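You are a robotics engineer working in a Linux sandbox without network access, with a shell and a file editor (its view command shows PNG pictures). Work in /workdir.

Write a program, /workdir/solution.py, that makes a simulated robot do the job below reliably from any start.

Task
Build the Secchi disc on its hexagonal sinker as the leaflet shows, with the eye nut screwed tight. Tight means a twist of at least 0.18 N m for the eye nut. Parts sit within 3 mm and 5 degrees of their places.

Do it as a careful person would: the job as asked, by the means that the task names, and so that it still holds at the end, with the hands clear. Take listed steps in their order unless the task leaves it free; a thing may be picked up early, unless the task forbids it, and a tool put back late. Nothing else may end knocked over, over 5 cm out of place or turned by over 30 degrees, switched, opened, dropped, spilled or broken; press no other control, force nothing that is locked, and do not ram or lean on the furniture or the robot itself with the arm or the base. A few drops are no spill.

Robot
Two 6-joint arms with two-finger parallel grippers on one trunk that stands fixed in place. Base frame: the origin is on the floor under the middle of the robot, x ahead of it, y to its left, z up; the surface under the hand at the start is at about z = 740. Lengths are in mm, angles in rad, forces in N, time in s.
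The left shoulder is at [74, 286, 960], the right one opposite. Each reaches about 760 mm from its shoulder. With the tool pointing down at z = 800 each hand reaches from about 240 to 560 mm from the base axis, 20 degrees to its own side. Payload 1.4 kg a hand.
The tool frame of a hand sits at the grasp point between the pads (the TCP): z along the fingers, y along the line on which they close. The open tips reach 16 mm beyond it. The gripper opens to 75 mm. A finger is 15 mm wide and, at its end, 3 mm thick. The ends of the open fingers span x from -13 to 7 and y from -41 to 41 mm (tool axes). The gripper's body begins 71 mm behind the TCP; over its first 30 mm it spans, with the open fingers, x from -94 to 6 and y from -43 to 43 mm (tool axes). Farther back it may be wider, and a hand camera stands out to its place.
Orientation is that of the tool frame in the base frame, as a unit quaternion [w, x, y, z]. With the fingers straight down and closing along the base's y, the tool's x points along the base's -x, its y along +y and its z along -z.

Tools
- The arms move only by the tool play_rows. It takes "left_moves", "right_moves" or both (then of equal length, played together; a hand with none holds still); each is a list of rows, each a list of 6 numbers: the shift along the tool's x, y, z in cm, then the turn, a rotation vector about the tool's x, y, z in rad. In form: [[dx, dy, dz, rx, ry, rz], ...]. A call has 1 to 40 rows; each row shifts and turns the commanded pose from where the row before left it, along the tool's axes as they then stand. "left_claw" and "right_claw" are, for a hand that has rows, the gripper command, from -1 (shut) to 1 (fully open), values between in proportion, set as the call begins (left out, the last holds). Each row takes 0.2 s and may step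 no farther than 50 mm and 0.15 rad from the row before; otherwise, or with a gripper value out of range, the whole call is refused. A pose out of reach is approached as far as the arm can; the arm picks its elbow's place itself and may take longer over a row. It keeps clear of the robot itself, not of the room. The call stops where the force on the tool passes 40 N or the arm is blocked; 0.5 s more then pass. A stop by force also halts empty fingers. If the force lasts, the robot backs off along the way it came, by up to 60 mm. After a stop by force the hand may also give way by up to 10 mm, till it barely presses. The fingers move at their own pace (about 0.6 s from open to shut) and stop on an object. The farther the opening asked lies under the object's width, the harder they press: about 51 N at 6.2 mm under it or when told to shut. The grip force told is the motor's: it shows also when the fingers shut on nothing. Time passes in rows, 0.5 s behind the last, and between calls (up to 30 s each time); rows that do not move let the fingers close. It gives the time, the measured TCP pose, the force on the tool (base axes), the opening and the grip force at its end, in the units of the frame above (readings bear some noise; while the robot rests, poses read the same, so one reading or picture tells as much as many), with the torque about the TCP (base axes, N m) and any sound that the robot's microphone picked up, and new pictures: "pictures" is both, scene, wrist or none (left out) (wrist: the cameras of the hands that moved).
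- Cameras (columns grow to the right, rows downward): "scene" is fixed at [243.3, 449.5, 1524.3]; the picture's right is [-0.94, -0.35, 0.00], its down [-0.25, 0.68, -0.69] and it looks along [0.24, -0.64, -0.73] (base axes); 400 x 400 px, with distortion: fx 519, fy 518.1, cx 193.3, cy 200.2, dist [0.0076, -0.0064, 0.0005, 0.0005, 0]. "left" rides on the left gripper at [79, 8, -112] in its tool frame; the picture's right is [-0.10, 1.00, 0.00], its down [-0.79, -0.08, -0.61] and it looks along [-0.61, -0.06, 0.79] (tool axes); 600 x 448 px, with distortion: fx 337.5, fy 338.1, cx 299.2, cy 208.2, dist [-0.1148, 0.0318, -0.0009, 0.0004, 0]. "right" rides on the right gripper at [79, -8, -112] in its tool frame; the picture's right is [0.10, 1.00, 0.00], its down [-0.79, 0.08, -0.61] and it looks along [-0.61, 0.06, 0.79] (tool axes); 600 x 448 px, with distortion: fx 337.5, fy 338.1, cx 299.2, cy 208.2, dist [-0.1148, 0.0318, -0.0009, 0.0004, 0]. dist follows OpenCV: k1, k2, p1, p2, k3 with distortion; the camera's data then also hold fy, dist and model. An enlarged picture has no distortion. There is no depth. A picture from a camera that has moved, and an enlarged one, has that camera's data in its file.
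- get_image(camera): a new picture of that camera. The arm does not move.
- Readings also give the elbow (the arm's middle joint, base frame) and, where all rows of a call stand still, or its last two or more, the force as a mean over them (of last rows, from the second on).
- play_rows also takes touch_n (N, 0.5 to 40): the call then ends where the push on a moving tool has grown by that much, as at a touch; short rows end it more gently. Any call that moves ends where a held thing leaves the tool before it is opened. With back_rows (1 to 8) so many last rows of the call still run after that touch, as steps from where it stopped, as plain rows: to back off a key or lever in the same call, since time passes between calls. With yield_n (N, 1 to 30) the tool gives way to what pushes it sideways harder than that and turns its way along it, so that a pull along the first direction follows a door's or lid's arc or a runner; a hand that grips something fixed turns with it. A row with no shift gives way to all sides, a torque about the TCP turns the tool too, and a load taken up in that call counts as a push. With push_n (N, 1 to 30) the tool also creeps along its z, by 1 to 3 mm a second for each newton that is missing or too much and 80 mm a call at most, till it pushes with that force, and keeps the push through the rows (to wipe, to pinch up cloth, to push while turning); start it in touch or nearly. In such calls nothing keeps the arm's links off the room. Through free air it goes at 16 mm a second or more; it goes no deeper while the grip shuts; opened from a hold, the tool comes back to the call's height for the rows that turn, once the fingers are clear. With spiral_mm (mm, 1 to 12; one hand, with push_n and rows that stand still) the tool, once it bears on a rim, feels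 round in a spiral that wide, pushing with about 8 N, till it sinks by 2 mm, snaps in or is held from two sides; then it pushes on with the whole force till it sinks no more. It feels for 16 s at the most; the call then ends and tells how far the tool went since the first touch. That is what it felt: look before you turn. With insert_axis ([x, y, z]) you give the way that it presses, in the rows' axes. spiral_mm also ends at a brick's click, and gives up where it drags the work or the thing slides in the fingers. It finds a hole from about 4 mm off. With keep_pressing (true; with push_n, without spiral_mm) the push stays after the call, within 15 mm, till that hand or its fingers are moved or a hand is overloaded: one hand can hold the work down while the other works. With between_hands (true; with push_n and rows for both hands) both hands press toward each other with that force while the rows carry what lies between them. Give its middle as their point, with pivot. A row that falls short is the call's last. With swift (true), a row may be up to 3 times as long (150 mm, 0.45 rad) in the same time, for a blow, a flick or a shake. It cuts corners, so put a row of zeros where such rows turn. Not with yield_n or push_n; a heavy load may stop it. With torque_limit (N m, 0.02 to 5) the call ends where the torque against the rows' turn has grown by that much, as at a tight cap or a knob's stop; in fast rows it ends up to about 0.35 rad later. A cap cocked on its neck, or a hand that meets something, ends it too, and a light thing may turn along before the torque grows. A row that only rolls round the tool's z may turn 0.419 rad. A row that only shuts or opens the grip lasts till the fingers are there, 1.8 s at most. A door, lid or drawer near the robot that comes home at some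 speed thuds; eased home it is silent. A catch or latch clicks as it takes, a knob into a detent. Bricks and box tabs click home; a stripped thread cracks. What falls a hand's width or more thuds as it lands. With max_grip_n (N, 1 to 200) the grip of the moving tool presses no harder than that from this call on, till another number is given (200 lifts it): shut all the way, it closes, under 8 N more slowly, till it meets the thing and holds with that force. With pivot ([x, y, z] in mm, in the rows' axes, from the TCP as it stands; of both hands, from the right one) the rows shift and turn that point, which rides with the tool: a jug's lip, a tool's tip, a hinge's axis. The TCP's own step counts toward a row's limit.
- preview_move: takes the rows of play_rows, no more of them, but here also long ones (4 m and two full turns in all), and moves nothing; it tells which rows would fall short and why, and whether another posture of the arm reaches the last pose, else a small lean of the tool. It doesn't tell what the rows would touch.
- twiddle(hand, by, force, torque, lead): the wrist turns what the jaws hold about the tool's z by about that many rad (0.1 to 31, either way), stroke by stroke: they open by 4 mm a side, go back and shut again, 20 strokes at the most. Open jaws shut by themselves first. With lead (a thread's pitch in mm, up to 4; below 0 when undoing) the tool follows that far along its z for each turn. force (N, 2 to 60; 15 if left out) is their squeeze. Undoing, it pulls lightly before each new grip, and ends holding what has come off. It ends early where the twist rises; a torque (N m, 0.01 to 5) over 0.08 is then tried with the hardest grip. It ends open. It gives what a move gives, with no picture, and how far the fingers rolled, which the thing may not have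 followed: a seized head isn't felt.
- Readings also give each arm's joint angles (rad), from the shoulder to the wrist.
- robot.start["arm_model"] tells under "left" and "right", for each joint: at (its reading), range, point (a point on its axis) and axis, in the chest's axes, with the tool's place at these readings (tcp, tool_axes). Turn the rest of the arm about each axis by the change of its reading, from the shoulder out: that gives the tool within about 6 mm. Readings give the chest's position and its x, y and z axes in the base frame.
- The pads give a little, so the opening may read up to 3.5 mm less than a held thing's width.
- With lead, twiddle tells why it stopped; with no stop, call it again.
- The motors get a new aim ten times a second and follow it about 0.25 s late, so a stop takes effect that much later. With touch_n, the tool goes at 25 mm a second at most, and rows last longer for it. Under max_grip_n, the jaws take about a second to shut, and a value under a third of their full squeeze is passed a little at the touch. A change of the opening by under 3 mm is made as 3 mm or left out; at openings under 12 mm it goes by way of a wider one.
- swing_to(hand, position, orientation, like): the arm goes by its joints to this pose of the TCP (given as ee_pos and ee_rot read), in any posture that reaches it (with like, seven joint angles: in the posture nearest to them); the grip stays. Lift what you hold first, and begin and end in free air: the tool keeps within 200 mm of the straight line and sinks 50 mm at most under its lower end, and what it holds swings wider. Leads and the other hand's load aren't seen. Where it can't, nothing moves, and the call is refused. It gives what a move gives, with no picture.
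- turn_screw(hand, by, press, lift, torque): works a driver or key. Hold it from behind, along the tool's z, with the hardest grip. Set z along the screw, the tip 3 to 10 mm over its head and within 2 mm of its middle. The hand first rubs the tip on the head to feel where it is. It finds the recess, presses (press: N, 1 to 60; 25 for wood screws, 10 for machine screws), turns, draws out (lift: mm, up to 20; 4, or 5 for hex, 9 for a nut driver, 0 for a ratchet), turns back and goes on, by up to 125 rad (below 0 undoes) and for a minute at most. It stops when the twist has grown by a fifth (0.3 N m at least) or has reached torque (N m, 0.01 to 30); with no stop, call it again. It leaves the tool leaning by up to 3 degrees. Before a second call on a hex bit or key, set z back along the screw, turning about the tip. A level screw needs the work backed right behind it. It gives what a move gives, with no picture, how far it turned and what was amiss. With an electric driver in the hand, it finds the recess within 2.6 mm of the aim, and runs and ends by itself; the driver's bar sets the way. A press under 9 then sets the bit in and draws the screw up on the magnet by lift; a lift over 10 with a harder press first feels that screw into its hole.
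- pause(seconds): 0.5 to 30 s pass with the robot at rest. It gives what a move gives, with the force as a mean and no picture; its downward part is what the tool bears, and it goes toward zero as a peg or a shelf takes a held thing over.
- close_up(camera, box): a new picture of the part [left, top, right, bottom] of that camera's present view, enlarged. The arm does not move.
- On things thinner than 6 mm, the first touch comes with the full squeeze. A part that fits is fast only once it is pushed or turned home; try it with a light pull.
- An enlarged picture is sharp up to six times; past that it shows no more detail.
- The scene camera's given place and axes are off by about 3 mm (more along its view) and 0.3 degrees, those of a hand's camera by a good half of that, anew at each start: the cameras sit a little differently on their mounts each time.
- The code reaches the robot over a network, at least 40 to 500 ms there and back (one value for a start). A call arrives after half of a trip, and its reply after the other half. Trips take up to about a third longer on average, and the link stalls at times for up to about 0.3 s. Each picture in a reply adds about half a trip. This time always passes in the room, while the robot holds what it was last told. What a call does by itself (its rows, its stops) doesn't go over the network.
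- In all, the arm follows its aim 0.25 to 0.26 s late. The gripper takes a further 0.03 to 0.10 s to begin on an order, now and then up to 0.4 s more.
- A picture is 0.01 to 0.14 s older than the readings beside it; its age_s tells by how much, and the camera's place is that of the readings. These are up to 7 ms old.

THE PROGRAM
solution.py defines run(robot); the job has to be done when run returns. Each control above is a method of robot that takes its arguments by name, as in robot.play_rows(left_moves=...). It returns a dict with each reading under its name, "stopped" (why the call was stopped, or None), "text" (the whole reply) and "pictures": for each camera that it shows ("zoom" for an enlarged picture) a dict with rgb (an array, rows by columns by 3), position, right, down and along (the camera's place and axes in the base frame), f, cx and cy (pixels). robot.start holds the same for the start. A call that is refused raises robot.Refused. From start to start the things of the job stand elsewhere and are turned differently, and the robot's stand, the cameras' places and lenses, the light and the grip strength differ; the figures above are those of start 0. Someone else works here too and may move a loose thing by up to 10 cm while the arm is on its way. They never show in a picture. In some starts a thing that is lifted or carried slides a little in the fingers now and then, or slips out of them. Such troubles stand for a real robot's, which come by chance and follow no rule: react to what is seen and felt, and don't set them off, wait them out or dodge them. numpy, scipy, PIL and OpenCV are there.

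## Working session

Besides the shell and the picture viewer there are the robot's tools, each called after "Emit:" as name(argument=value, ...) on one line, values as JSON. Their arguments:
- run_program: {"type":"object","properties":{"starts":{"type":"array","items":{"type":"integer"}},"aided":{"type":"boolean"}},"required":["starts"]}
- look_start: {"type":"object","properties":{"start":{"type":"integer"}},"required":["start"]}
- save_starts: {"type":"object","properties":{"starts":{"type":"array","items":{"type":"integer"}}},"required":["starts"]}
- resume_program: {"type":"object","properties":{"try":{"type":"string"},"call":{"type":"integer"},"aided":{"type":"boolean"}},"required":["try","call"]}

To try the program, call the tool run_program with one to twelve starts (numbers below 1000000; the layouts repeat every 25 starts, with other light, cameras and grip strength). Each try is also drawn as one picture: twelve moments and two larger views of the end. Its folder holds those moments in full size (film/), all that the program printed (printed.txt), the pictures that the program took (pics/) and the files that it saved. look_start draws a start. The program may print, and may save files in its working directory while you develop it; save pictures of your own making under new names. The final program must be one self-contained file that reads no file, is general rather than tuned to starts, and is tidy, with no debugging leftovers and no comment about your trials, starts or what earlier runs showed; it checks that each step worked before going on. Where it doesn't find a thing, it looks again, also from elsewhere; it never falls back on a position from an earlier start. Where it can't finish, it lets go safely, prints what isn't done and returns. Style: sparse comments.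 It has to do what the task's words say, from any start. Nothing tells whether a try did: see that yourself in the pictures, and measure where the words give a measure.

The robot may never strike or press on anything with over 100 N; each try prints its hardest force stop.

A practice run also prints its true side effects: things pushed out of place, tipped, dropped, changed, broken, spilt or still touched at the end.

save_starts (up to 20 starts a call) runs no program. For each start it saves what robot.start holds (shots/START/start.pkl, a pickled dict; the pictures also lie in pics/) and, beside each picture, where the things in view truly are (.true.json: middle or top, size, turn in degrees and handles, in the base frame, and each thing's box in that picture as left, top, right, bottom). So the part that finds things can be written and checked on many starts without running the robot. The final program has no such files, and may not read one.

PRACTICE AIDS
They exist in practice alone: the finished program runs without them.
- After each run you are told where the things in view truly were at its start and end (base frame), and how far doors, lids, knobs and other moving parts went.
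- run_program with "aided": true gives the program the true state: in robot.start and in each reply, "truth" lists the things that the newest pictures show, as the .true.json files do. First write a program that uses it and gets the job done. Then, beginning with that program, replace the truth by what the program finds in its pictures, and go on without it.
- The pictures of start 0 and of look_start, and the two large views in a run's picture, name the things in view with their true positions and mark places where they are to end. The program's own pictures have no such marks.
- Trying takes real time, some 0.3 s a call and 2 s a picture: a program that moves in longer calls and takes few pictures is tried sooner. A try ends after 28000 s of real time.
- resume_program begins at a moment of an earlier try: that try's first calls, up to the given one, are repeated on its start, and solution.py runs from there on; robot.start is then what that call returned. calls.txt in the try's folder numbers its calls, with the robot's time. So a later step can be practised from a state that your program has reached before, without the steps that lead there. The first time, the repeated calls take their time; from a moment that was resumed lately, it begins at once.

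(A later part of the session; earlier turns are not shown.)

```bash
cd /workdir && cat dev/parts.py dev/bench.py dev/dbg.py
```

```text
SQUASH = 0.032  # a cushion in the grip is this much narrower and taller


class Part:
    """A part with its pose (R, t), which rides with the hand that holds it; t is None while it isn't found."""
    hand, pose, last_seen, misses, steady = None, (np.eye(3), None), None, 0, False

    @property
    def R(self):
        return self.pose[0] if self.hand is None else self.hand.R @ self.pose[0]

    @property
    def t(self):
        return self.pose[1] if self.hand is None else self.hand.p + self.hand.R @ self.pose[1]

    def put(self, R, t, hand=None):
        self.hand, self.pose = hand, (R, t) if hand is None else (hand.R.T @ R, (t - hand.p) @ hand.R)

    def lose(self):
        self.last_seen, self.misses = self.last_seen if self.t is None else self.t, 0
        self.put(np.eye(3), None)

    def sole(self):
        """The mouth of its hole, whose axis is the part's z."""
        return self.t - self.foot * self.R[:, 2]

    def mouth(self):
        """That mouth in the axes of the hand that holds it."""
        return self.pose[1] - self.foot * self.pose[0][:, 2]

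    def distance(self, P):
        return self.depth((P - self.t) @ self.R)

    def outline(self):
        return self.skin @ self.R.T + self.t

    def placed_edges(self, eye):
        return moved(self.edges((eye - self.t) @ self.R), self.R, self.t)

    def grasps(self):
        """Axes (y: closing, z: up), middle, depth of the finger corners under it, and width of each grasp."""
        return [(self.R @ rz(a), self.t, self.bite, self.width) for a in np.radians(np.arange(0, 360, 10))]


class Ring(Part):
    def __init__(self, name, r, height, cue, force):
        self.name, self.r, self.height, self.cue, self.force = name, r, height, cue, force
        self.foot, self.width, self.bite, self.size = height / 2, 2 * r, height / 2 - 1.2, r + 2
        self.skin = drum(r, -self.foot, self.foot)

    def edges(self, eye):
        E = cylinder(eye, self.r - 0.1, 0.15 - self.foot, self.foot - 0.15, 60, self.cue)
        if self.hand is not None and self.cue is RED:
            across = self.pose[0][1]
            E[:, :3] += SQUASH * (E[:, :3] * UP - np.outer(E[:, :3] @ across, across))
        return E

    def depth(self, P):
        return column_depth(P, self.r, -self.foot, self.foot)

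    def rests(self, X):
        """The axes and heights with which it may lie at X, a point on the surface under it."""
        poses = [(np.eye(3), X[2] + self.foot)]
        if X[2] < 1 and -8 < off_board(X) < self.r + 8:
            poses += [(rot(0.4 * e), 2.0) for e in compass(8) @ rz(np.pi / 8)]
        if fixture_depth(X + 8 * UP) < self.r:
            poses += [(rot(a * e), X[2] + self.foot + a * self.r) for e in compass(8) for a in (0.5, 0.9)]
        return poses

    def signs(self, view):
        r, g, b = np.moveaxis(view.smooth + 8, -1, 0)
        return (g < 0.56 * r) & (b > 0.62 * g) if self.cue is RED else (b < 0.55 * g) & (g < 1.05 * r) & (g > 0.5 * r)


class Disc(Part):
    name, r, plate, hub, height, foot, force = 'disc', 100.0, 6.0, 14.0, 20.0, 13.0, 200
    width, bite, size = 2 * hub, 5.0, 105.0
    face, steady = plate - foot, True
    skin = np.concatenate([drum(r, -foot, face, 40), drum(r / 2, -foot, face), drum(hub, -foot, height - foot)])

    def edges(self, eye):
        out = [cylinder(eye, self.r - 0.2, -self.foot, self.face, 90, creases=False), cylinder(eye, self.hub, self.face, self.height - self.foot - 0.2, 24)]
        for i in range(4 if eye[2] > self.face + 15 else 0):
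            A, dark = rz(i * np.pi / 2), (-1) ** i
            out.append(line(A @ [22, 0.3 * dark, self.face], A @ [self.r, 0.3 * dark, self.face], 10, A @ [0, dark, 0], DARK))
        return np.concatenate(out)

    def depth(self, P):
        return np.minimum(column_depth(P, self.r, -self.foot, self.face), column_depth(P, self.hub, -self.foot, self.height - self.foot))

    def crossing(self, eye, D):
        """How many times D lies from the eye to the disc's face, infinite where the ray misses it."""
        eye, D = (eye - self.t) @ self.R, D @ self.R
        k = (self.face - 2 - eye[2]) / np.where(np.abs(D[..., 2]) < 1e-9, 1e-9, D[..., 2])
        hit = eye + k[..., None] * D
        return np.where((k > 0) & (np.hypot(hit[..., 0], hit[..., 1]) < self.r + 3), k, np.inf)

    def rests(self, X):
        ways = [(np.zeros(3), 0), (np.zeros(3), STAND_H)] + [(0.22 * e, 0.22 * self.r) for e in compass(6)]
        return [(rot(v) @ rz(a), X[2] + self.foot + z) for v, z in ways for a in np.arange(0, np.pi, 0.2)]

    def signs(self, view):
        return view.smooth.max(2) < 0.38 * np.percentile(view.smooth[..., 1], 90)


class Nut(Part):
    """The origin is the middle of its eye, which lies in its x-z plane."""
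    name, boss, boss_h, foot, eye_r, wire, force = 'eye nut', 12.0, 12.8, 31.0, 13.8, 3.95, 30
    width, size, height, lying_tilt = 2 * (eye_r + wire), 34.0, foot + eye_r + wire, 1.815
    skin = np.concatenate([drum(boss, -foot, boss_h - foot), drum(eye_r + wire - 1, 1 - wire, wire - 1)[:, [0, 2, 1]]])

    def edges(self, eye):
        e = compass(40)[:, [0, 2, 1]]
        C, T = self.eye_r * e, np.cross([0, 1, 0], e)
        out = np.cross(T, eye - C)
        out /= np.linalg.norm(out, axis=1)[:, None]
        E = np.concatenate([edge_rows(C + self.wire * out, T, -out), edge_rows(C - self.wire * out, T, out),
                            cylinder(eye, self.boss, -self.foot, self.boss_h - self.foot, 40)])
        return E[unhidden(E[:, :3], eye, self.depth)]

    def depth(self, P):
        wire = np.hypot(np.hypot(P[..., 0], P[..., 2]) - self.eye_r, P[..., 1]) - self.wire
        return np.minimum(wire, column_depth(P, self.boss, -self.foot, self.boss_h + 1.4 - self.foot))

    def rests(self, X):
        tilts = self.lying_tilt + np.array([0, -0.26, 0.22] if X[2] < 1 and abs(off_board(X)) < 40 else [0])
        poses = [(rz(a) @ rx(tilt), X[2] + 7.3) for a in np.radians(np.arange(0, 360, 10)) for tilt in tilts]
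        return poses + [(rz(a), X[2] + self.foot) for a in np.radians(np.arange(0, 180, 20))]

    def signs(self, view):
        grey = np.log(view.smooth.mean(2) + 25)
        return np.hypot(cv2.Sobel(grey, cv2.CV_32F, 1, 0), cv2.Sobel(grey, cv2.CV_32F, 0, 1)) > 0.42

    def stands(self):
        return self.R[2, 2] > 0.9

    def grasps(self):
        """Across the eye; as it lies, also aslant, end to end, and by the wire with one finger in the eye."""
        radii = [self.R @ ry(a)[:, 0] for a in ((0,) if self.stands() else (0, -0.3, 0.3, -0.6, 0.6))]
        holds = [(e, self.t, self.width) for e in radii]
        if abs(self.R[2, 2]) < 0.5:
            holds.append((unit(self.R[:, 2] * [1, 1, 0]), self.t - 8 * self.R[:, 2] * [1, 1, 0], self.height + 1))
            holds += [(unit(e * [1, 1, 0]), self.t + s * self.eye_r * e, 2 * self.wire + 1) for e in radii for s in (-1, 1)]
        out = []
        for y, middle, width in holds:
            z = unit(UP - y * y[2])
            out += [(np.stack([np.cross(s * y, z), s * y, z], 1), middle, 10 if self.stands() else 6, width) for s in (-1, 1)]
        return out


COVERED = 135.0  # a part nearer to the stud than this can't be taken once the disc is on
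SURE, GOOD = 0.6, 0.75  # shares of a shape that lie on edges
DISC_LEAD = 0.026  # tightening drags the disc round by about this much
TIGHT = 0.5  # N m as read, which takes in the joints' friction


def green_votes(view, step):
    """Rays on a grid over the picture, each with +1 where it meets green and -1 elsewhere."""
    v, u = np.mgrid[3:view.h:step, 3:view.w:step].reshape(2, -1)
    r, g, _ = view.smooth[v, u].T
    rays = view.rays(np.stack([u, v], 1))
    keep = (view.hidden[v, u] == 0) & (rays[:, 2] < -0.2)
    return rays[keep], np.where(g - r > 0.17 * (g + 15), 1.0, -1.0)[keep]


class Bench:
    """What is where: the loose parts, and the stack on the sinker."""

    def __init__(self):
        self.cushions = [Ring('cushion', 17.0, 8.0, RED, 20) for _ in range(2)]
        self.disc, self.collar, self.nut = Disc(), Ring('collar', 15.0, 9.0, YELLOW, 30), Nut()
        self.disc.put(np.eye(3), STAND_AT + (STAND_H + Disc.foot) * UP)
        self.parts = [self.disc, *self.cushions, self.collar, self.nut]
        self.stack = []

    @property
    def held(self):
        return next((part for part in self.parts if part.hand is not None), None)

    def top(self):
        return HEX_H + sum(part.height for part in self.stack if part is not self.nut)

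    def loose(self):
        return [part for part in self.parts if part not in self.stack and part is not self.held]

    def next_part(self):
        rest = [part for part in (*self.cushions, self.collar, self.nut) if part not in self.stack]
        if len(self.stack) == 1:
            return self.disc
        return min(rest[:-2], key=lambda part: np.inf if part.t is None else np.linalg.norm(part.t[:2]), default=rest[0])

    def seated(self, part):
        """Whether a part sits on top of the stack; the nut may be anywhere on its thread."""
        if part.t is None or part.hand is not None:
            return False
        x, y, z = part.sole() - self.top() * UP
        if part is self.nut and part.steady:
            return np.hypot(x, y) < 10 and z > -10
        turn = wrap(2 * (yaw_of(part.R) - DISC_LEAD)) / 2 if part is self.disc else 0
        return np.hypot(x, y) < 3 and -3 < z < (11 if part is self.nut else 3) and part.R[2, 2] > np.cos(0.12) and abs(turn) < 0.04

    def room(self, P, but=None):
        """The distance from these points to all but the table and the board."""
        others = [part.distance(P) for part in self.parts if part.t is not None and part not in (but, self.held)]
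        return np.min([fixture_depth(P)] + others, 0)

    def landmarks(self, eye):
        """The edges of all that has a fixed place on the board."""
        disc, rings = self.disc, [part for part in self.stack if isinstance(part, Ring)]
        E = [board_edges(eye), sinker_edges(eye)] + [stud_edges(eye, self.top())] * (self.nut not in self.stack)
        E = np.concatenate(E + [ring.placed_edges(eye)[::2] for ring in rings])
        if disc.t is not None:
            E = E[disc.crossing(eye, E[:, :3] - eye) > 1]
            E = np.r_[E, disc.placed_edges(eye)] if disc.steady else E
        for ring in rings:
            E = E[unhidden(E[:, :3], eye, ring.distance)]
        return E

    def green_depth(self, eye, rays):
        """How far inside the board's open green each ray lands."""
        def level(z):
            return eye + rays * ((z - eye[..., 2:]) / np.minimum(rays[..., 2:], -1e-3))
        depth = np.minimum(-off_board(level(-2)), np.linalg.norm(level(9)[..., :2], axis=-1) - 38)
        if self.disc.t is None:
            return depth
        return np.minimum(depth, np.linalg.norm((level(self.disc.t[2] + Disc.face) - self.disc.t)[..., :2], axis=-1) - Disc.r)

    def guess_board(self, arm, pic):
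        """Lays the board on the green in a picture, wherever and however turned that is."""
        view = arm.adopt(pic)
        rays, vote = green_votes(view, 14)
        if (vote > 0).sum() < 25:
            return False
        hits = view.t - rays[vote > 0] * (view.t[2] / rays[vote > 0, 2:])
        shifts = np.median(hits, 0) + np.mgrid[-240:241:20, -240:241:20, 0:1].reshape(3, -1).T
        found = []
        for turn in np.radians(np.arange(-80, 81, 8)):
            merit = np.tanh(self.green_depth(((view.t - shifts) @ rz(turn))[:, None], rays @ rz(turn)) / 15) @ vote
            found.append((merit.max(), turn, *shifts[merit.argmax()]))
        _, turn, *shift = max(found)
        arm.correct(np.r_[arm.error[:BOARD.start], arm.to_base(np.array(shift), np.eye(3))[0][:2], arm.error[BOARD][2] + turn])
        return True

    def rough_fit(self, view, S):
        """The turn and shift, of covariance S, that lay the board on the green in a picture."""
        rays, vote = green_votes(view, 7)
        L = np.linalg.cholesky(S)

        def cost(z, soft):
            x = L @ z
            R = rot(x[:3])
            return z @ z - 0.25 * soft ** -0.5 * vote @ np.tanh(self.green_depth((view.t - x[3:]) @ R, rays @ R) / soft)
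        z = np.zeros(6)
        for soft in (15, 4):
            z = minimize(cost, z, args=(soft,), method='L-BFGS-B', options=dict(eps=1e-3, maxiter=40)).x
        return L @ z

    def calibrate(self, arm, pic, slid=0.0):
        """Corrects the arm's pose by the board's edges in a picture of its camera; tells if they were found."""
        view, best = self.view(arm, pic), None
        for rough, slid, gain in ((False, slid, 0), (True, slid, 0.05), (True, 1.0, 0.15)):
            A, S, cov = arm.doubt(slid)
            if rough or np.sqrt(np.diag(S))[3:].max() < 4:
                reaches, start = ((9, 7, 5), self.rough_fit(view, S)) if rough else ((), None)
                fit = Fit([view], self.landmarks, np.eye(3), np.zeros(3), S, reaches + (4, 3, 2, 1.5, 1), start)
                log('cal', arm.name, int(rough), slid, np.degrees(fit.x[:3]), fit.x[3:], np.sqrt(np.diag(S))[3:], round(fit.support, 2), fit.count)  # dbg
                if best is None or fit.support > best[0].support + gain:
                    best = fit, A, S, cov
                if best[0].support > SURE or fit.count < 75:
                    break
        keep('cal', view, None, best[0])  # dbg
        if best[0].support < 0.4 or best[0].count < 30:
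            return False
        arm.learn(*best)
        return True

    def view(self, arm, pic):
        view = arm.adopt(pic)
        if self.held is not None:
            view.hide(self.held.outline(), 4)
        return view

    def signs(self, view, part):
        """Where the picture looks like this part, apart from what other things account for."""
        signs = part.signs(view).astype(np.uint8)
        known = [drum(SOCKET_R + 2, -1, SOCKET_H), drum(HEX_R + 2, 0, HEX_H + 1), drum(STUD_R + 2, 0, STUD_H + 2)]
        known += [other.outline() for other in self.parts if other.t is not None and other not in (part, self.disc)]
        if part is self.nut:
            coloured = (self.collar.signs(view) | self.cushions[0].signs(view)).astype(np.uint8)
            signs[cv2.dilate(cv2.erode(coloured, np.ones((3, 3))), np.ones((13, 13))) > 0] = 0
            known.append(drum(STAND_R + 3, 0, PIN_H) + STAND_AT)
            if self.disc.t is not None:
                known.append(drum(Disc.hub + 2, Disc.face, Disc.height - Disc.foot) @ self.disc.R.T + self.disc.t)
            E = self.landmarks(view.t)
            for P, T in zip(E[:, :3], E[:, 3:6]):
                if view.sees(P, -20):
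                    ends = np.rint(view.project([P - 22 * T, P + 22 * T])).astype(int)
                    cv2.line(signs, tuple(ends[0]), tuple(ends[1]), 0, int(5 + 5 * view.scale(P)))
        for X in known:
            view.hide(X, 3, signs, 0)
        return signs * (cv2.dilate(view.hidden, np.ones((7, 7))) == 0)

    def surface(self, view, uv, lift):
        """The point of the disc, board or table under what is seen at uv, `lift` mm above it."""
        ray = view.rays(uv)
        k = np.inf if self.disc.t is None or self.disc is self.held else self.disc.crossing(view.t - lift * UP, ray)
        if k < np.inf:
            return view.t + k * ray - (lift - 2) * UP
        X = view.on_level(uv, lift)
        return view.on_level(uv, lift + (TABLE if off_board(X) > 0 else 0)) - lift * UP

    def spots(self, view, part):
        """The likeliest pixels of a part in a picture."""
        grid = np.mgrid[-330:WALL_X - 30:2, -520:460:2, 4:5][..., 0].transpose(1, 2, 0)
        uv = view.project(grid)
        level = sample(self.signs(view, part).astype(np.float32), uv) * view.sees(grid) * (backdrop_depth(grid) > 10)
        level = cv2.GaussianBlur(level, (0, 0), part.size / 5)
        peaks = np.argwhere((level == cv2.dilate(level, np.ones((21, 21)))) & (level > 0.1))
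        spots = [uv[i, j] for i, j in sorted(peaks, key=lambda ij: -level[tuple(ij)])[:3]]
        if part is self.disc and view.sees(np.r_[part.last_seen[:2], 20]):
            spots.insert(0, view.project(np.r_[part.last_seen[:2], 20]))
        return spots

    def gone(self, view, part):
        """Whether the picture shows a part's place without the part."""
        X = part.t + 0.7 * (part.outline() - part.t)
        if not view.sees(X).all():
            return False
        inside = np.zeros_like(view.hidden)
        view.hide(X, 0, inside)
        return part.signs(view)[inside > 0].mean() < 0.08

    def cover(self, view, part, X):
        """Masks what stands between the camera and a part at X."""
        disc = self.disc
        if part is not disc and disc.t is not None and (X - disc.t) @ disc.R[:, 2] < Disc.face - 3:
            view.hide(disc.outline(), 2)
        if np.linalg.norm(view.t[:2] - X[:2]) > np.linalg.norm(view.t[:2]) + 20:
            for hull in (drum(SOCKET_R - 2, 0, SOCKET_H), drum(HEX_R, 0, HEX_H), drum(STUD_R, 0, STUD_H)):
                view.hide(hull)
        return view

    def identify(self, view, part, X, best=None):
        """Looks for a part round the point X of the surface; gives the best fit, if any."""
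        def lay(R, t, uv):
            lifts = np.arange(-9, 14, 0.5)
            places = np.array([view.on_level(uv, t[2] + lift) for lift in lifts])
            P = part.skin @ R.T + places[:, None]
            gaps = (P[..., 2] - X[2] if X[2] > 1 else np.minimum(floor_depth(P), stand_depth(P))).min(1)
            return places[np.argmin(np.abs(gaps) + 0.1 * np.abs(lifts))]
        uv, middle = view.project(X + 8 * UP), part.skin.mean(0)
        poses = [(R, view.on_level(uv, z + R[2] @ middle) - R @ middle) for R, z in part.rests(X)]
        return hunt(view, part.edges, poses, max(16, 0.55 * part.size), [0.15, 0.15, 0.15, 3, 3, 2.5], lay, best)

    def on_stud(self, view, part, best=None):
        """Looks for a part anywhere on the free length of the stud."""
        turns = [R for R, _ in part.rests(np.array([-50.0, 0, 0])) if R[2, 2] > 0.999]
        poses = [(R, (z + part.foot) * UP) for R in turns for z in np.arange(self.top(), STUD_H + 1, 4.0)]
        return hunt(view, part.edges, poses, 3, [0.06, 0.06, 0.12, 1.2, 1.2, 3], lambda R, t, uv: t, best)

    def refit(self, view, part):
        """Fits a lying part where it was known to be, or else nearby."""
        fit = Fit([view], part.edges, part.R, part.t, [0.06, 0.06, 0.1, 2.5, 2.5, 1.2], (4, 3, 2, 1.2, 0.7, 0.5))
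        if fit.support > GOOD:
            return fit
        if np.linalg.norm(part.t[:2]) < 8:
            return self.on_stud(view, part, fit)
        return self.identify(view, part, self.surface(view, view.project(part.t), 6), fit)

    def refit_held(self, view, part):
        """Fits a held part, which may have slid between the pads or turned about the line on which they close."""
        R, give = part.hand.R, 0.1 if part is self.nut else 0.02
        T = np.kron(np.eye(2), R)
        cov = T @ np.diag(np.square([give, 0.08, give, 1.5, 0.6, 1.5])) @ T.T
        fit = Fit([view], part.edges, part.R, part.t, cov, (3, 2, 1.2, 0.7, 0.5))
        if fit.support > GOOD:
            return fit
        sight = unit(part.t - view.t)
        poses = [(rot(a * R[:, 1]) @ part.R, part.t + d * sight) for a in np.arange(-0.75, 0.8, 0.125) for d in (-6, 0, 6)]
        return hunt(view, part.edges, poses, 10, 3 * cov, None, fit)


import pickle, time, base64
np.set_printoptions(precision=2, suppress=True, linewidth=200)
LAST = {'n': 0, 'pics': 0, 'keep': [], 'ck': {}, 'calls': []}
RESUME = None
def log(*a):
    print('[%d]' % LAST['n'], *a, flush=True)
def tr(part, t):
    if 'board' not in LAST: return None
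    b = LAST['board']; R = rz(np.radians(b['yaw'] + 90)); S = np.r_[b['centre'][:2], 748] - R @ [0, 50, 0]
    T = [t for t in LAST['T'] if (part.name if part.name != 'disc' else 'quartered') in t['name']]
    if not T or t is None: return None
    k = min(T, key=lambda k: np.linalg.norm((k['centre'] - S) @ R - t))
    return (k['centre'] - S) @ R, k['yaw'], k['tilt']
def truly(job, part, fit=None):
    fit = fit or part
    k = tr(part, fit.t)
    if k is None: return 'true ?' if 'board' in LAST else ''
    c = fit.t - fit.R[:, 2] * {'eye nut': 6.5, 'disc': 3.0}.get(part.name, 0)
    return 'ERR %s yaw %s tilt %s' % (np.round(c - k[0], 1), k[1], k[2])
def keep(tag, view, part, fit, arm=None):
    LAST['keep'].append(dict(tag=tag, n=LAST['n'], pic=LAST['pics'], R=view.R, t=view.t, hidden=cv2.imencode('.png', view.hidden)[1].tobytes(), name=part and part.name,
        pR=part and part.R, pt=part and part.t, fR=fit.R, ft=fit.t, support=fit.support, true=part and tr(part, fit.t), arm=arm and (arm.p, arm.R, arm.gap),
        bench=bench_state(LAST['job'].bench)))
def bench_state(b):
    return [(p.pose, p.hand and p.hand.name, p.t is not None and (p.R, p.t), getattr(p, 'steady', False)) for p in b.parts], [b.parts.index(p) for p in b.stack]
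def checkpoint(job):
    LAST['ck'][LAST['n']] = pickle.dumps((bench_state(job.bench), [(a.error, a.cov, a.q, a.play, a.mount, a.aim, {k: v for k, v in a.lens.__dict__.items() if k not in ('rgb', 'smooth', 'hidden')}) for a in job.arms], job.arm and job.arm.name, LAST['n']))
    log('STEP', [p.name for p in job.bench.stack], 'board', LAST.get('board', {}).get('centre'), LAST.get('board', {}).get('yaw'), 'cpu %.0f' % time.process_time())
def resume(job):
    LAST['job'] = job
    if RESUME is None: return False
    (parts, stack), arms, name, LAST['n'] = pickle.loads(base64.b64decode(RESUME))
    by = {a.name: a for a in job.arms}
    for p, (pose, hand, _, steady) in zip(job.bench.parts, parts): p.pose, p.hand, p.steady = pose, by.get(hand), steady
    job.bench.stack = [job.bench.parts[i] for i in stack]
    for a, (a.error, a.cov, a.q, a.play, a.mount, a.aim, lens) in zip(job.arms, arms):
        a.lens = View.__new__(View); a.lens.__dict__.update(lens); a.correct(a.error)
    job.arm, job.board_found = by.get(name), True
    return True
class Spy:
    def __init__(self, robot):
        self.__dict__['r'] = robot
        self.note(robot.start)
    def note(self, r):
        T = r.get('truth')
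        if isinstance(T, dict):
            T = T.get('things', sum([v['things'] if isinstance(v, dict) else v for v in T.values()], []))
        if T:
            LAST['T'] = T
            for t in T:
                if 'work board' in t['name']: LAST['board'] = t
        LAST['pics'] += len(r.get('pictures') or {})
        if r.get('sound'): log('SOUND', r['sound'])
        if r.get('stopped'): log('STOPPED', r['stopped'])
    def __getattr__(self, k):
        f = getattr(self.r, k)
        if not callable(f) or k == 'Refused': return f
        def g(**kw):
            r = f(**kw); LAST['n'] += 1; self.note(r); return r
        return g
_run = run
def run(robot):
    if RESUME is not None:
        robot.start['pictures'] = dict(left=None, right=None); Arm.find_mount = lambda *a: None
    try:
        _run(Spy(robot))
    finally:
        pickle.dump(LAST['keep'], open('keep.pkl', 'wb')); pickle.dump(LAST['ck'], open('ck.pkl', 'wb'))
```

```bash
cd /workdir && cat dev/cam.py dev/fit.py dev/shapes.py; cat sm.sh
```

```text
def camera_axes(pic):
    u, _, vt = np.linalg.svd(np.array([pic['right'], pic['down'], pic['along']], float).T)
    return u @ vt


class View:
    """A picture with its camera; the columns of R are the camera's right, down and along."""

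    def __init__(self, pic):
        self.rgb = np.ascontiguousarray(pic['rgb'])
        self.h, self.w = self.rgb.shape[:2]
        self.R, self.t = camera_axes(pic), np.array(pic['position'], float)
        self.f = np.array([pic['f'], pic.get('fy', pic['f'])], float)
        self.c = np.array([pic['cx'], pic['cy']], float)
        self.dist = np.array(pic.get('dist', np.zeros(5)), float)
        self.smooth = cv2.GaussianBlur(self.rgb.astype(np.float32), (0, 0), 0.8)
        self.hidden = np.zeros((self.h, self.w), np.uint8)

    def pixels(self, C):
        """Pixels of points given in the camera's axes."""
        z = np.maximum(C[..., 2], 1.0)
        x, y = C[..., 0] / z, C[..., 1] / z
        k1, k2, p1, p2, _ = self.dist
        r2 = np.minimum(x * x + y * y, 2.0)
        g = 1 + k1 * r2 + k2 * r2 * r2
        xd = x * g + 2 * p1 * x * y + p2 * (r2 + 2 * x * x)
        yd = y * g + p1 * (r2 + 2 * y * y) + 2 * p2 * x * y
        return np.stack([xd, yd], -1) * self.f + self.c

    def project(self, X):
        return self.pixels((np.asarray(X, float) - self.t) @ self.R)

    def rays(self, uv):
        uv = np.asarray(uv, float)
        ones = np.ones_like(uv[..., :1])
        xy = (uv - self.c) / self.f
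        for _ in range(8 if self.dist.any() else 0):
            xy = xy + (uv - self.pixels(np.concatenate([xy, ones], -1))) / self.f
        return np.concatenate([xy, ones], -1) @ self.R.T

    def on_level(self, uv, z):
        d = self.rays(uv)
        return self.t + d * ((z - self.t[2]) / np.minimum(d[..., 2:], -1e-6))

    def sees(self, X, margin=3):
        """Which points lie in the picture, clear of what is marked as hidden."""
        C = (np.asarray(X, float) - self.t) @ self.R
        u, v = np.moveaxis(np.rint(np.clip(self.pixels(C), -1e4, 1e4)).astype(int), -1, 0)
        ok = (C[..., 2] > 20) & (u >= margin) & (u < self.w - margin) & (v >= margin) & (v < self.h - margin)
        return ok & (self.hidden[np.clip(v, 0, self.h - 1), np.clip(u, 0, self.w - 1)] == 0)

    def hide(self, X, grow=0, mask=None, value=1):
        """Marks the convex hull of these points as hidden, or paints it into another mask."""
        X, mask = np.asarray(X, float), self.hidden if mask is None else mask
        X = X[(X - self.t) @ self.R[:, 2] > 10]
        if len(X) > 2:
            hull = cv2.convexHull(np.rint(np.clip(self.project(X), -2e4, 2e4)).astype(np.int32))
            cv2.fillConvexPoly(mask, hull, value)
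            if grow:
                cv2.polylines(mask, [hull], True, value, 2 * grow)

    def scale(self, X):
        """Pixels to a millimetre at this point."""
        return self.f[0] / max((X - self.t) @ self.R[:, 2], 20.0)


def sample(image, uv):
    """Bilinear values of an image at an (n, m, 2) array of pixels."""
    uv = uv.astype(np.float32)
    return cv2.remap(image, uv[..., 0], uv[..., 1], cv2.INTER_LINEAR, borderMode=cv2.BORDER_REPLICATE)


# An edge model is an array of rows: point, tangent, inward direction, colour that grows inward.
PLAIN = np.zeros(3)
GREEN = np.array([-0.9, 0.8, 0.1])
RED = np.array([0.8, -0.6, -0.2])
YELLOW = np.array([0.55, 0.25, -0.8])
DARK = np.array([-0.33, -0.33, -0.33])


def edge_rows(P, T, inward=PLAIN, cue=PLAIN):
    return np.concatenate([np.broadcast_to(a, P.shape) for a in (P, T, inward, cue)], 1)


def line(a, b, n, inward=PLAIN, cue=PLAIN):
    a, b = np.asarray(a, float), np.asarray(b, float)
    return edge_rows(a + np.linspace(0.08, 0.92, n)[:, None] * (b - a), unit(b - a), inward, cue)


def compass(n):
    a = (np.arange(n) + 0.5) * 2 * np.pi / n
    return np.stack([np.cos(a), np.sin(a), 0 * a], 1)


def cylinder(eye, r, z0, z1, n, cue=PLAIN, creases=True):
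    """The outline of an upright cylinder, and the near half of the rim that faces the eye."""
    e = compass(n)
    near = e @ eye > r
    out = []
    for z, facing, inward in ((z1, eye[2] > z1, -UP), (z0, eye[2] < z0, UP)):
        P, T = r * e + z * UP, np.cross(UP, e)
        out.append(edge_rows(P, T, -e if facing else inward, cue)[near != facing])
        if facing and creases:
            out.append(edge_rows(P, T)[near])
    d = np.hypot(eye[0], eye[1])
    for s in (-1, 1) if d > r else ():
        side = rz(s * np.arccos(r / d)) @ [eye[0] / d, eye[1] / d, 0]
        out.append(line(r * side + z0 * UP, r * side + z1 * UP, max(2, min(n, int(n * (z1 - z0) / r / 6))), -side, cue))
    return np.concatenate(out)


def prism(eye, r, z0, z1, foot):
    """The edges of a hexagonal prism with two corners on the x axis."""
    V = [rz(i * np.pi / 3) @ [r, 0, 0] for i in range(7)]
    facing = [(V[i] + V[i + 1]) @ (eye - V[i]) > 0 for i in range(6)]
    out = []
    for i in range(6):
        if facing[i] or not foot:
            out.append(line(V[i] + z1 * UP, V[i + 1] + z1 * UP, 10))
        if facing[i] or facing[i - 1]:
            out.append(line(V[i] + z0 * UP, V[i] + z1 * UP, 5))
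        if facing[i] and foot:
            out.append(line(V[i] + z0 * UP, V[i + 1] + z0 * UP, 10, UP, -GREEN))
    return np.concatenate(out)


def moved(E, R, t):
    return np.concatenate([E[:, :3] @ R.T + t, E[:, 3:6] @ R.T, E[:, 6:9] @ R.T, E[:, 9:]], 1)


def lengths(view, E):
    """How much of each edge's length is left when the camera sees it aslant."""
    sight = E[:, :3] - view.t
    return np.linalg.norm(np.cross(E[:, 3:6], sight), axis=1) / np.linalg.norm(sight, axis=1)


def edge_profiles(view, E, steps):
    """Pixels, normals and edge strengths along the normals, for edges given in the base frame."""
    uv = view.project(E[:, :3])
    along = view.project(E[:, :3] + 0.1 * E[:, 3:6]) - uv
    along /= np.maximum(np.linalg.norm(along, axis=1), 1e-9)[:, None]
    normal = along[:, ::-1] * [1, -1]
    inward = view.project(E[:, :3] + 0.1 * E[:, 6:9]) - uv
    normal[(normal * inward).sum(1) < 0] *= -1
    at = uv[:, None] + np.r_[steps[0] - 1, steps[0] - 0.5, steps, steps[-1] + 0.5, steps[-1] + 1][:, None] * normal[:, None]
    colour = sum(sample(view.smooth, at + k * along[:, None]) for k in (-1.5, 0, 1.5)) / 3
    change, mean = (colour[:, 4:] - colour[:, :-4]) / 2, (colour[:, 4:] + colour[:, :-4]) / 2
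    plain = np.linalg.norm(change, axis=2) / 1.7
    growth = change / (mean + 20)
    tint = 1.9 * np.einsum('nkc,nc->nk', growth, E[:, 9:]) / (np.linalg.norm(growth, axis=2) + 1e-6)
    return uv, normal, plain * np.where(E[:, 9:].any(1)[:, None], np.clip(tint, 0, 1.5), 1)


def find_edges(view, E, reach):
    """The best edge pixel within reach of each model point, its normal and a weight."""
    steps = np.arange(-reach - 1, reach + 1.1, 0.5)
    uv, normal, s = edge_profiles(view, E, steps)
    peak = np.zeros(s.shape, bool)
    peak[:, 1:-1] = (s[:, 1:-1] >= s[:, :-2]) & (s[:, 1:-1] > s[:, 2:])
    merit = peak * s / (s + 8) * np.exp(-0.5 * (steps / (0.8 * reach)) ** 2)
    n, k = np.arange(len(s)), np.clip(merit.argmax(1), 1, len(steps) - 2)
    a, b, c = s[n, k - 1], s[n, k], s[n, k + 1]
    offset = steps[k] + np.clip(0.25 * (a - c) / np.minimum(a - 2 * b + c, -1e-6), -0.5, 0.5)
    return uv + offset[:, None] * normal, normal, np.clip((b * peak[n, k] - 1.5) / 4, 0, 1)


class Fit:
    """Fits a rigid shape to the edges in some views.

    x is the turn about the origin and the shift from the first guess (R, t), with prior covariance `cov`;
    `reaches` are the search distances in mm. `support` is the share of the model that lies on edges, and `evidence`
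    the length that does, less the length that doesn't.
    """

    def __init__(self, views, shape, R, t, cov, reaches, start=None):
        cov = np.diag(np.square(cov)) if np.ndim(cov) == 1 else cov
        prior = np.linalg.inv(cov)
        self.x = np.zeros(6) if start is None else np.array(start, float)
        self.cov, self.support, self.count = cov, 0.0, 0
        for reach in reaches:
            self.R, self.t = rot(self.x[:3]) @ R, t + self.x[3:]
            found = [self.match(v, shape, reach) for v in views]
            found = [f for f in found if f is not None]
            if not found:
                self.support, self.count = 0.0, 0
                break
            r, J, weight, spread, fine, length = (np.concatenate(k) for k in zip(*found))
            dx = np.zeros(6)
            for c in (2.5, 1.8, 1.3, 1, 1):
                w = weight / (1 + ((r + J @ dx) / (c * spread)) ** 2) ** 2 / (1.5 * spread) ** 2
                H = J.T @ (J * w[:, None]) + prior
                dx = -np.linalg.solve(H, J.T @ (w * r) + prior @ self.x)
            self.x = self.x + dx
            self.cov, self.count = np.linalg.inv(H), length.sum()
            self.support = float(length @ (weight * (np.abs(r + J @ dx) < fine)) / self.count)
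        self.R, self.t, self.evidence = rot(self.x[:3]) @ R, t + self.x[3:], (2 * self.support - 1) * self.count

    def match(self, view, shape, reach):
        E = moved(shape((view.t - self.t) @ self.R), self.R, self.t)
        E = E[view.sees(E[:, :3])]
        if len(E) < 4:
            return None
        P = E[:, :3]
        scale = view.f[0] / np.median((P - view.t) @ view.R[:, 2])
        pixels = float(np.clip(np.rint(reach * scale), 2, 45))
        seen, normal, weight = find_edges(view, E, pixels)
        uv = view.project(P)
        grad = np.stack([((view.project(P + 0.01 * e) - uv) * normal).sum(1) / 0.01 for e in np.eye(3)], 1)
        J = np.concatenate([np.cross(P - self.t, grad), grad], 1)
        ones = np.ones(len(P))
        return ((uv - seen) * normal).sum(1), J, weight, max(0.6, pixels / 4) * ones, max(0.9, 0.35 * scale) * ones, lengths(view, E)


def search(view, shape, poses, span):
    """Slides the shape over the picture by up to `span` mm in each pose; gives (merit, R, t, new pixel of t), best first."""
    k = min(1.0, min(1.3, 27 / span) / view.scale(poses[0][1]))
    small = cv2.resize(view.smooth, None, fx=k, fy=k, interpolation=cv2.INTER_AREA)
    gx, gy = (cv2.Sobel(small, cv2.CV_32F, *d) / 8 for d in ((1, 0), (0, 1)))
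    field = (np.square(gx + 1j * gy).sum(2) / ((gx * gx + gy * gy).sum(2) + 40))
    field = cv2.GaussianBlur(np.dstack([field.real, field.imag]).astype(np.float32), (0, 0), 1.0)
    n = int(np.ceil(span * k * view.scale(poses[0][1]) / 1.5))
    shifts = 1.5 * np.mgrid[-n:n + 1, -n:n + 1].reshape(2, -1).T
    out = []
    for R, t in poses:
        E = moved(shape((view.t - t) @ R), R, t)
        E = E[view.sees(E[:, :3])]
        if len(E) > 12:
            uv = view.project(E[:, :3])
            along = (view.project(E[:, :3] + 0.1 * E[:, 3:6]) - uv) @ [1, 1j]
            across = -np.square(along / np.maximum(np.abs(along), 1e-9))
            seen, length = sample(field, (uv + 0.5) * k - 0.5 + shifts[:, None]), lengths(view, E)
            merit = (seen[..., 0] * across.real + seen[..., 1] * across.imag) @ length
            out.append((merit.max(), R, t, view.project(t) + shifts[merit.argmax()] / k))
    return sorted(out, key=lambda item: -item[0])


def hunt(view, shape, poses, span, cov, place=None, best=None):
    """Fits the shape from the likeliest poses, then from turns of the best fit for as long as that helps.

    `place` gives the point on a pixel's ray at which a pose starts; without it, the pose keeps its distance.
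    """
    for again in range(4):
        known = best
        for _, R, t, uv in search(view, shape, poses, span)[:6]:
            t = place(R, t, uv) if place else view.t + view.rays(uv) * ((t - view.t) @ view.R[:, 2])
            fit = Fit([view], shape, R, t, cov, np.geomspace(max(3, span / 6), 0.5, 7))
            if best is None or fit.evidence > best.evidence + 3:
                best = fit
        if best is None or not 0.3 < best.support < 0.85 or (again and best is known):
            break
        poses, span = [(rot(v) @ best.R, best.t) for v in 0.2 * np.mgrid[-1:2, -1:2, -2:3].reshape(3, -1).T], 7
    return best


# Places count from the foot of the sinker's socket, in the board's axes: x toward the leaflet, y toward the stand.
BOARD_TOP, TABLE, WALL_X = 748.0, -8.0, 250.0
LEAFLET_X, LEAFLET_HALF, LEAFLET_SLOPE = 120.0, 255.0, 0.48
BOARD_AT, BOARD_HALF = np.array([0.0, 50.0, 0.0]), np.array([105.0, 265.0])
STAND_AT, STAND_R, STAND_H, PIN_H = np.array([0.0, 210.0, 0.0]), 30.0, 16.0, 26.0
SOCKET_R, SOCKET_H, HEX_R, HEX_H, STUD_R, STUD_H = 39.3, 14.0, 28.9, 30.0, 3.9, 87.0
FINGER_BACK = np.array([(22.5, -47.0), (11.1, -20.0), (7.2, -10.0), (5.6, 0.0), (3.1, 13.7)])
FINGER_SLANT = np.array([(-46.1, -42.0), (-17.9, 0.0), (-5.9, 14.0)])
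FINGER_CORNER, CAMERA_AT, GRIPPER_AT = np.array([[6.0, 0.0, 16.0], [79.0, 0.0, -112.0], [-44.0, 0.0, -75.0]])


def finger_edges(gap):
    out = []
    for s in (-1, 1):
        back = [(6, s * (gap / 2 + y), z) for y, z in FINGER_BACK]
        slant = [(x, s * gap / 2, z) for x, z in FINGER_SLANT]
        out += [line(a, b, n, [0, -s, 0], DARK) for a, b, n in zip(back, back[1:], (12, 4, 5, 7))]
        out += [line(a, b, n, [0, s, 0], DARK) for a, b, n in zip(slant, slant[1:], (12, 7))]
        out.append(line((6, s * (gap / 2 + 1.8), 15.2), (6, s * (gap / 2 + 0.6), 15.2), 2, -UP, DARK))
    return np.concatenate(out)


def hand_hulls(gap):
    """Convex pieces that cover what a hand's camera sees of the hand, in tool axes."""
    hulls = [[(x, y, z) for x in (-94, 8) for y in (-64, 64) for z in (-60, -100)]]
    for s in (-1, 1):
        for part in (((6, 0, 16), (6, 3, 16), (-6, 0, 16), (-26, 0, -10), (6, 7.5, -10), (6, 0, -10)),
                     ((-26, 0, -10), (6, 7.5, -10), (6, 0, -10), (-70, 0, -70), (6, 26, -52), (6, 26, -70), (6, 0, -70))):
            hulls.append([(x, s * (gap / 2 + y), z) for x, y, z in part])
    return [np.array(h, float) for h in hulls]


@lru_cache(None)
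def hand_balls(gap):
    """Rows of x, y, z and radius that outline the hand, in tool axes; the fingers' have no radius."""
    out = []
    for z in (16, 12, 8, 4, 0, -5, -10, -17, -25, -35, -47, -58):
        thick, front = np.interp(z, *FINGER_BACK.T[::-1]), np.interp(z, *FINGER_SLANT.T[::-1])
        for x in np.linspace(front, 6, 5):
            out += [(x, s * (gap / 2 + y), z, 0) for s in (-1, 1) for y in (0, np.interp(x, (front, 6), (3, thick)))]
    out += [(x, y, -76, 14) for x in (-80, -56, -32, -8) for y in (-52, -26, 0, 26, 52)]
    out += [(x, 0, -110, 12) for x in (15, 32, 50)]
    return np.array(out + [(*CAMERA_AT, 28), (-44, 0, -130, 50), (-44, 0, -190, 60)], float)


def column_depth(P, r, z0, z1, flat=None):
    """Signed distance to an upright cylinder, or to a column whose sideways distance is `flat`."""
    a = np.hypot(P[..., 0], P[..., 1]) - r if flat is None else flat
    b = np.abs(P[..., 2] - (z0 + z1) / 2) - (z1 - z0) / 2
    return np.minimum(np.maximum(a, b), 0) + np.hypot(np.maximum(a, 0), np.maximum(b, 0))


def off_board(P):
    return (np.abs(P[..., :2] - BOARD_AT[:2]) - BOARD_HALF).max(-1)


def floor_depth(P):
    return np.minimum(P[..., 2] - TABLE, column_depth(P, 0, -50, 0, off_board(P)))


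def backdrop_depth(P):
    leaflet = (LEAFLET_X + LEAFLET_SLOPE * (P[..., 2] - TABLE) - P[..., 0]) / np.hypot(1, LEAFLET_SLOPE)
    return np.minimum(np.maximum(leaflet, np.abs(P[..., 1]) - LEAFLET_HALF), WALL_X + 0.3 * P[..., 2] - P[..., 0])


def stand_depth(P):
    return column_depth(P - STAND_AT, STAND_R, -20, STAND_H)


def fixture_depth(P):
    across = np.abs(P @ compass(6).T).max(-1)
    return np.min([column_depth(P, 0, -20, SOCKET_H, across - 0.866 * SOCKET_R), column_depth(P, 0, 0, HEX_H, across - 0.866 * HEX_R),
                   column_depth(P, STUD_R, 0, STUD_H), stand_depth(P), column_depth(P - STAND_AT, 4, 0, PIN_H), backdrop_depth(P)], 0)


def unhidden(P, eye, depth):
    """Which points the eye sees past a body that lies close to them."""
    toward = (eye - P) / np.linalg.norm(eye - P, axis=1)[:, None]
    return depth(P[:, None] + np.arange(0, 46, 2.0)[:, None] * toward[:, None]).min(1) > -0.75


def drum(r, z0, z1, n=16):
    return np.concatenate([r * compass(n) + z * UP for z in (z0, z1)])


def board_edges(eye):
    V = [BOARD_AT + np.r_[BOARD_HALF * k, 0] for k in ((1, 1), (-1, 1), (-1, -1), (1, -1), (1, 1))]
    out = []
    for a, b in zip(V, V[1:]):
        inward = np.cross(UP, unit(b - a))
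        shift = 0.45 * inward + (-6.8 if inward @ (eye - a) < 0 else -1.2) * UP
        out.append(line(a + shift, b + shift, int(np.linalg.norm(b - a) / 6), inward, GREEN))
    return np.concatenate(out)


def stud_edges(eye, z0):
    side = unit(np.cross(UP, eye)) * STUD_R
    return np.concatenate([line(s * side + z0 * UP, s * side + (STUD_H - 2) * UP, 16) for s in (-1, 1)])


def sinker_edges(eye):
    return np.concatenate([prism(eye, SOCKET_R, 0, SOCKET_H, True), prism(eye, HEX_R, SOCKET_H, HEX_H - 0.7, False)])
#!/bin/bash
# compact summary of a run's log
for r in "$@"; do echo "== $r"; grep -E 'Trying|STOPPED|SOUND|\] (try|aside|gone|STEP|sweep|lost|tight)|Not done|Secchi|Traceback|Error|hands are' runs/$r/printed.txt | sed -E "s/ board .* cpu.*//; s/'//g; s/stopped in //; s/; the commanded.*//; s/ +/ /g; s/cushion, disc, cushion, collar/4/" | cut -c1-150 | head -${N:-45}; done
```

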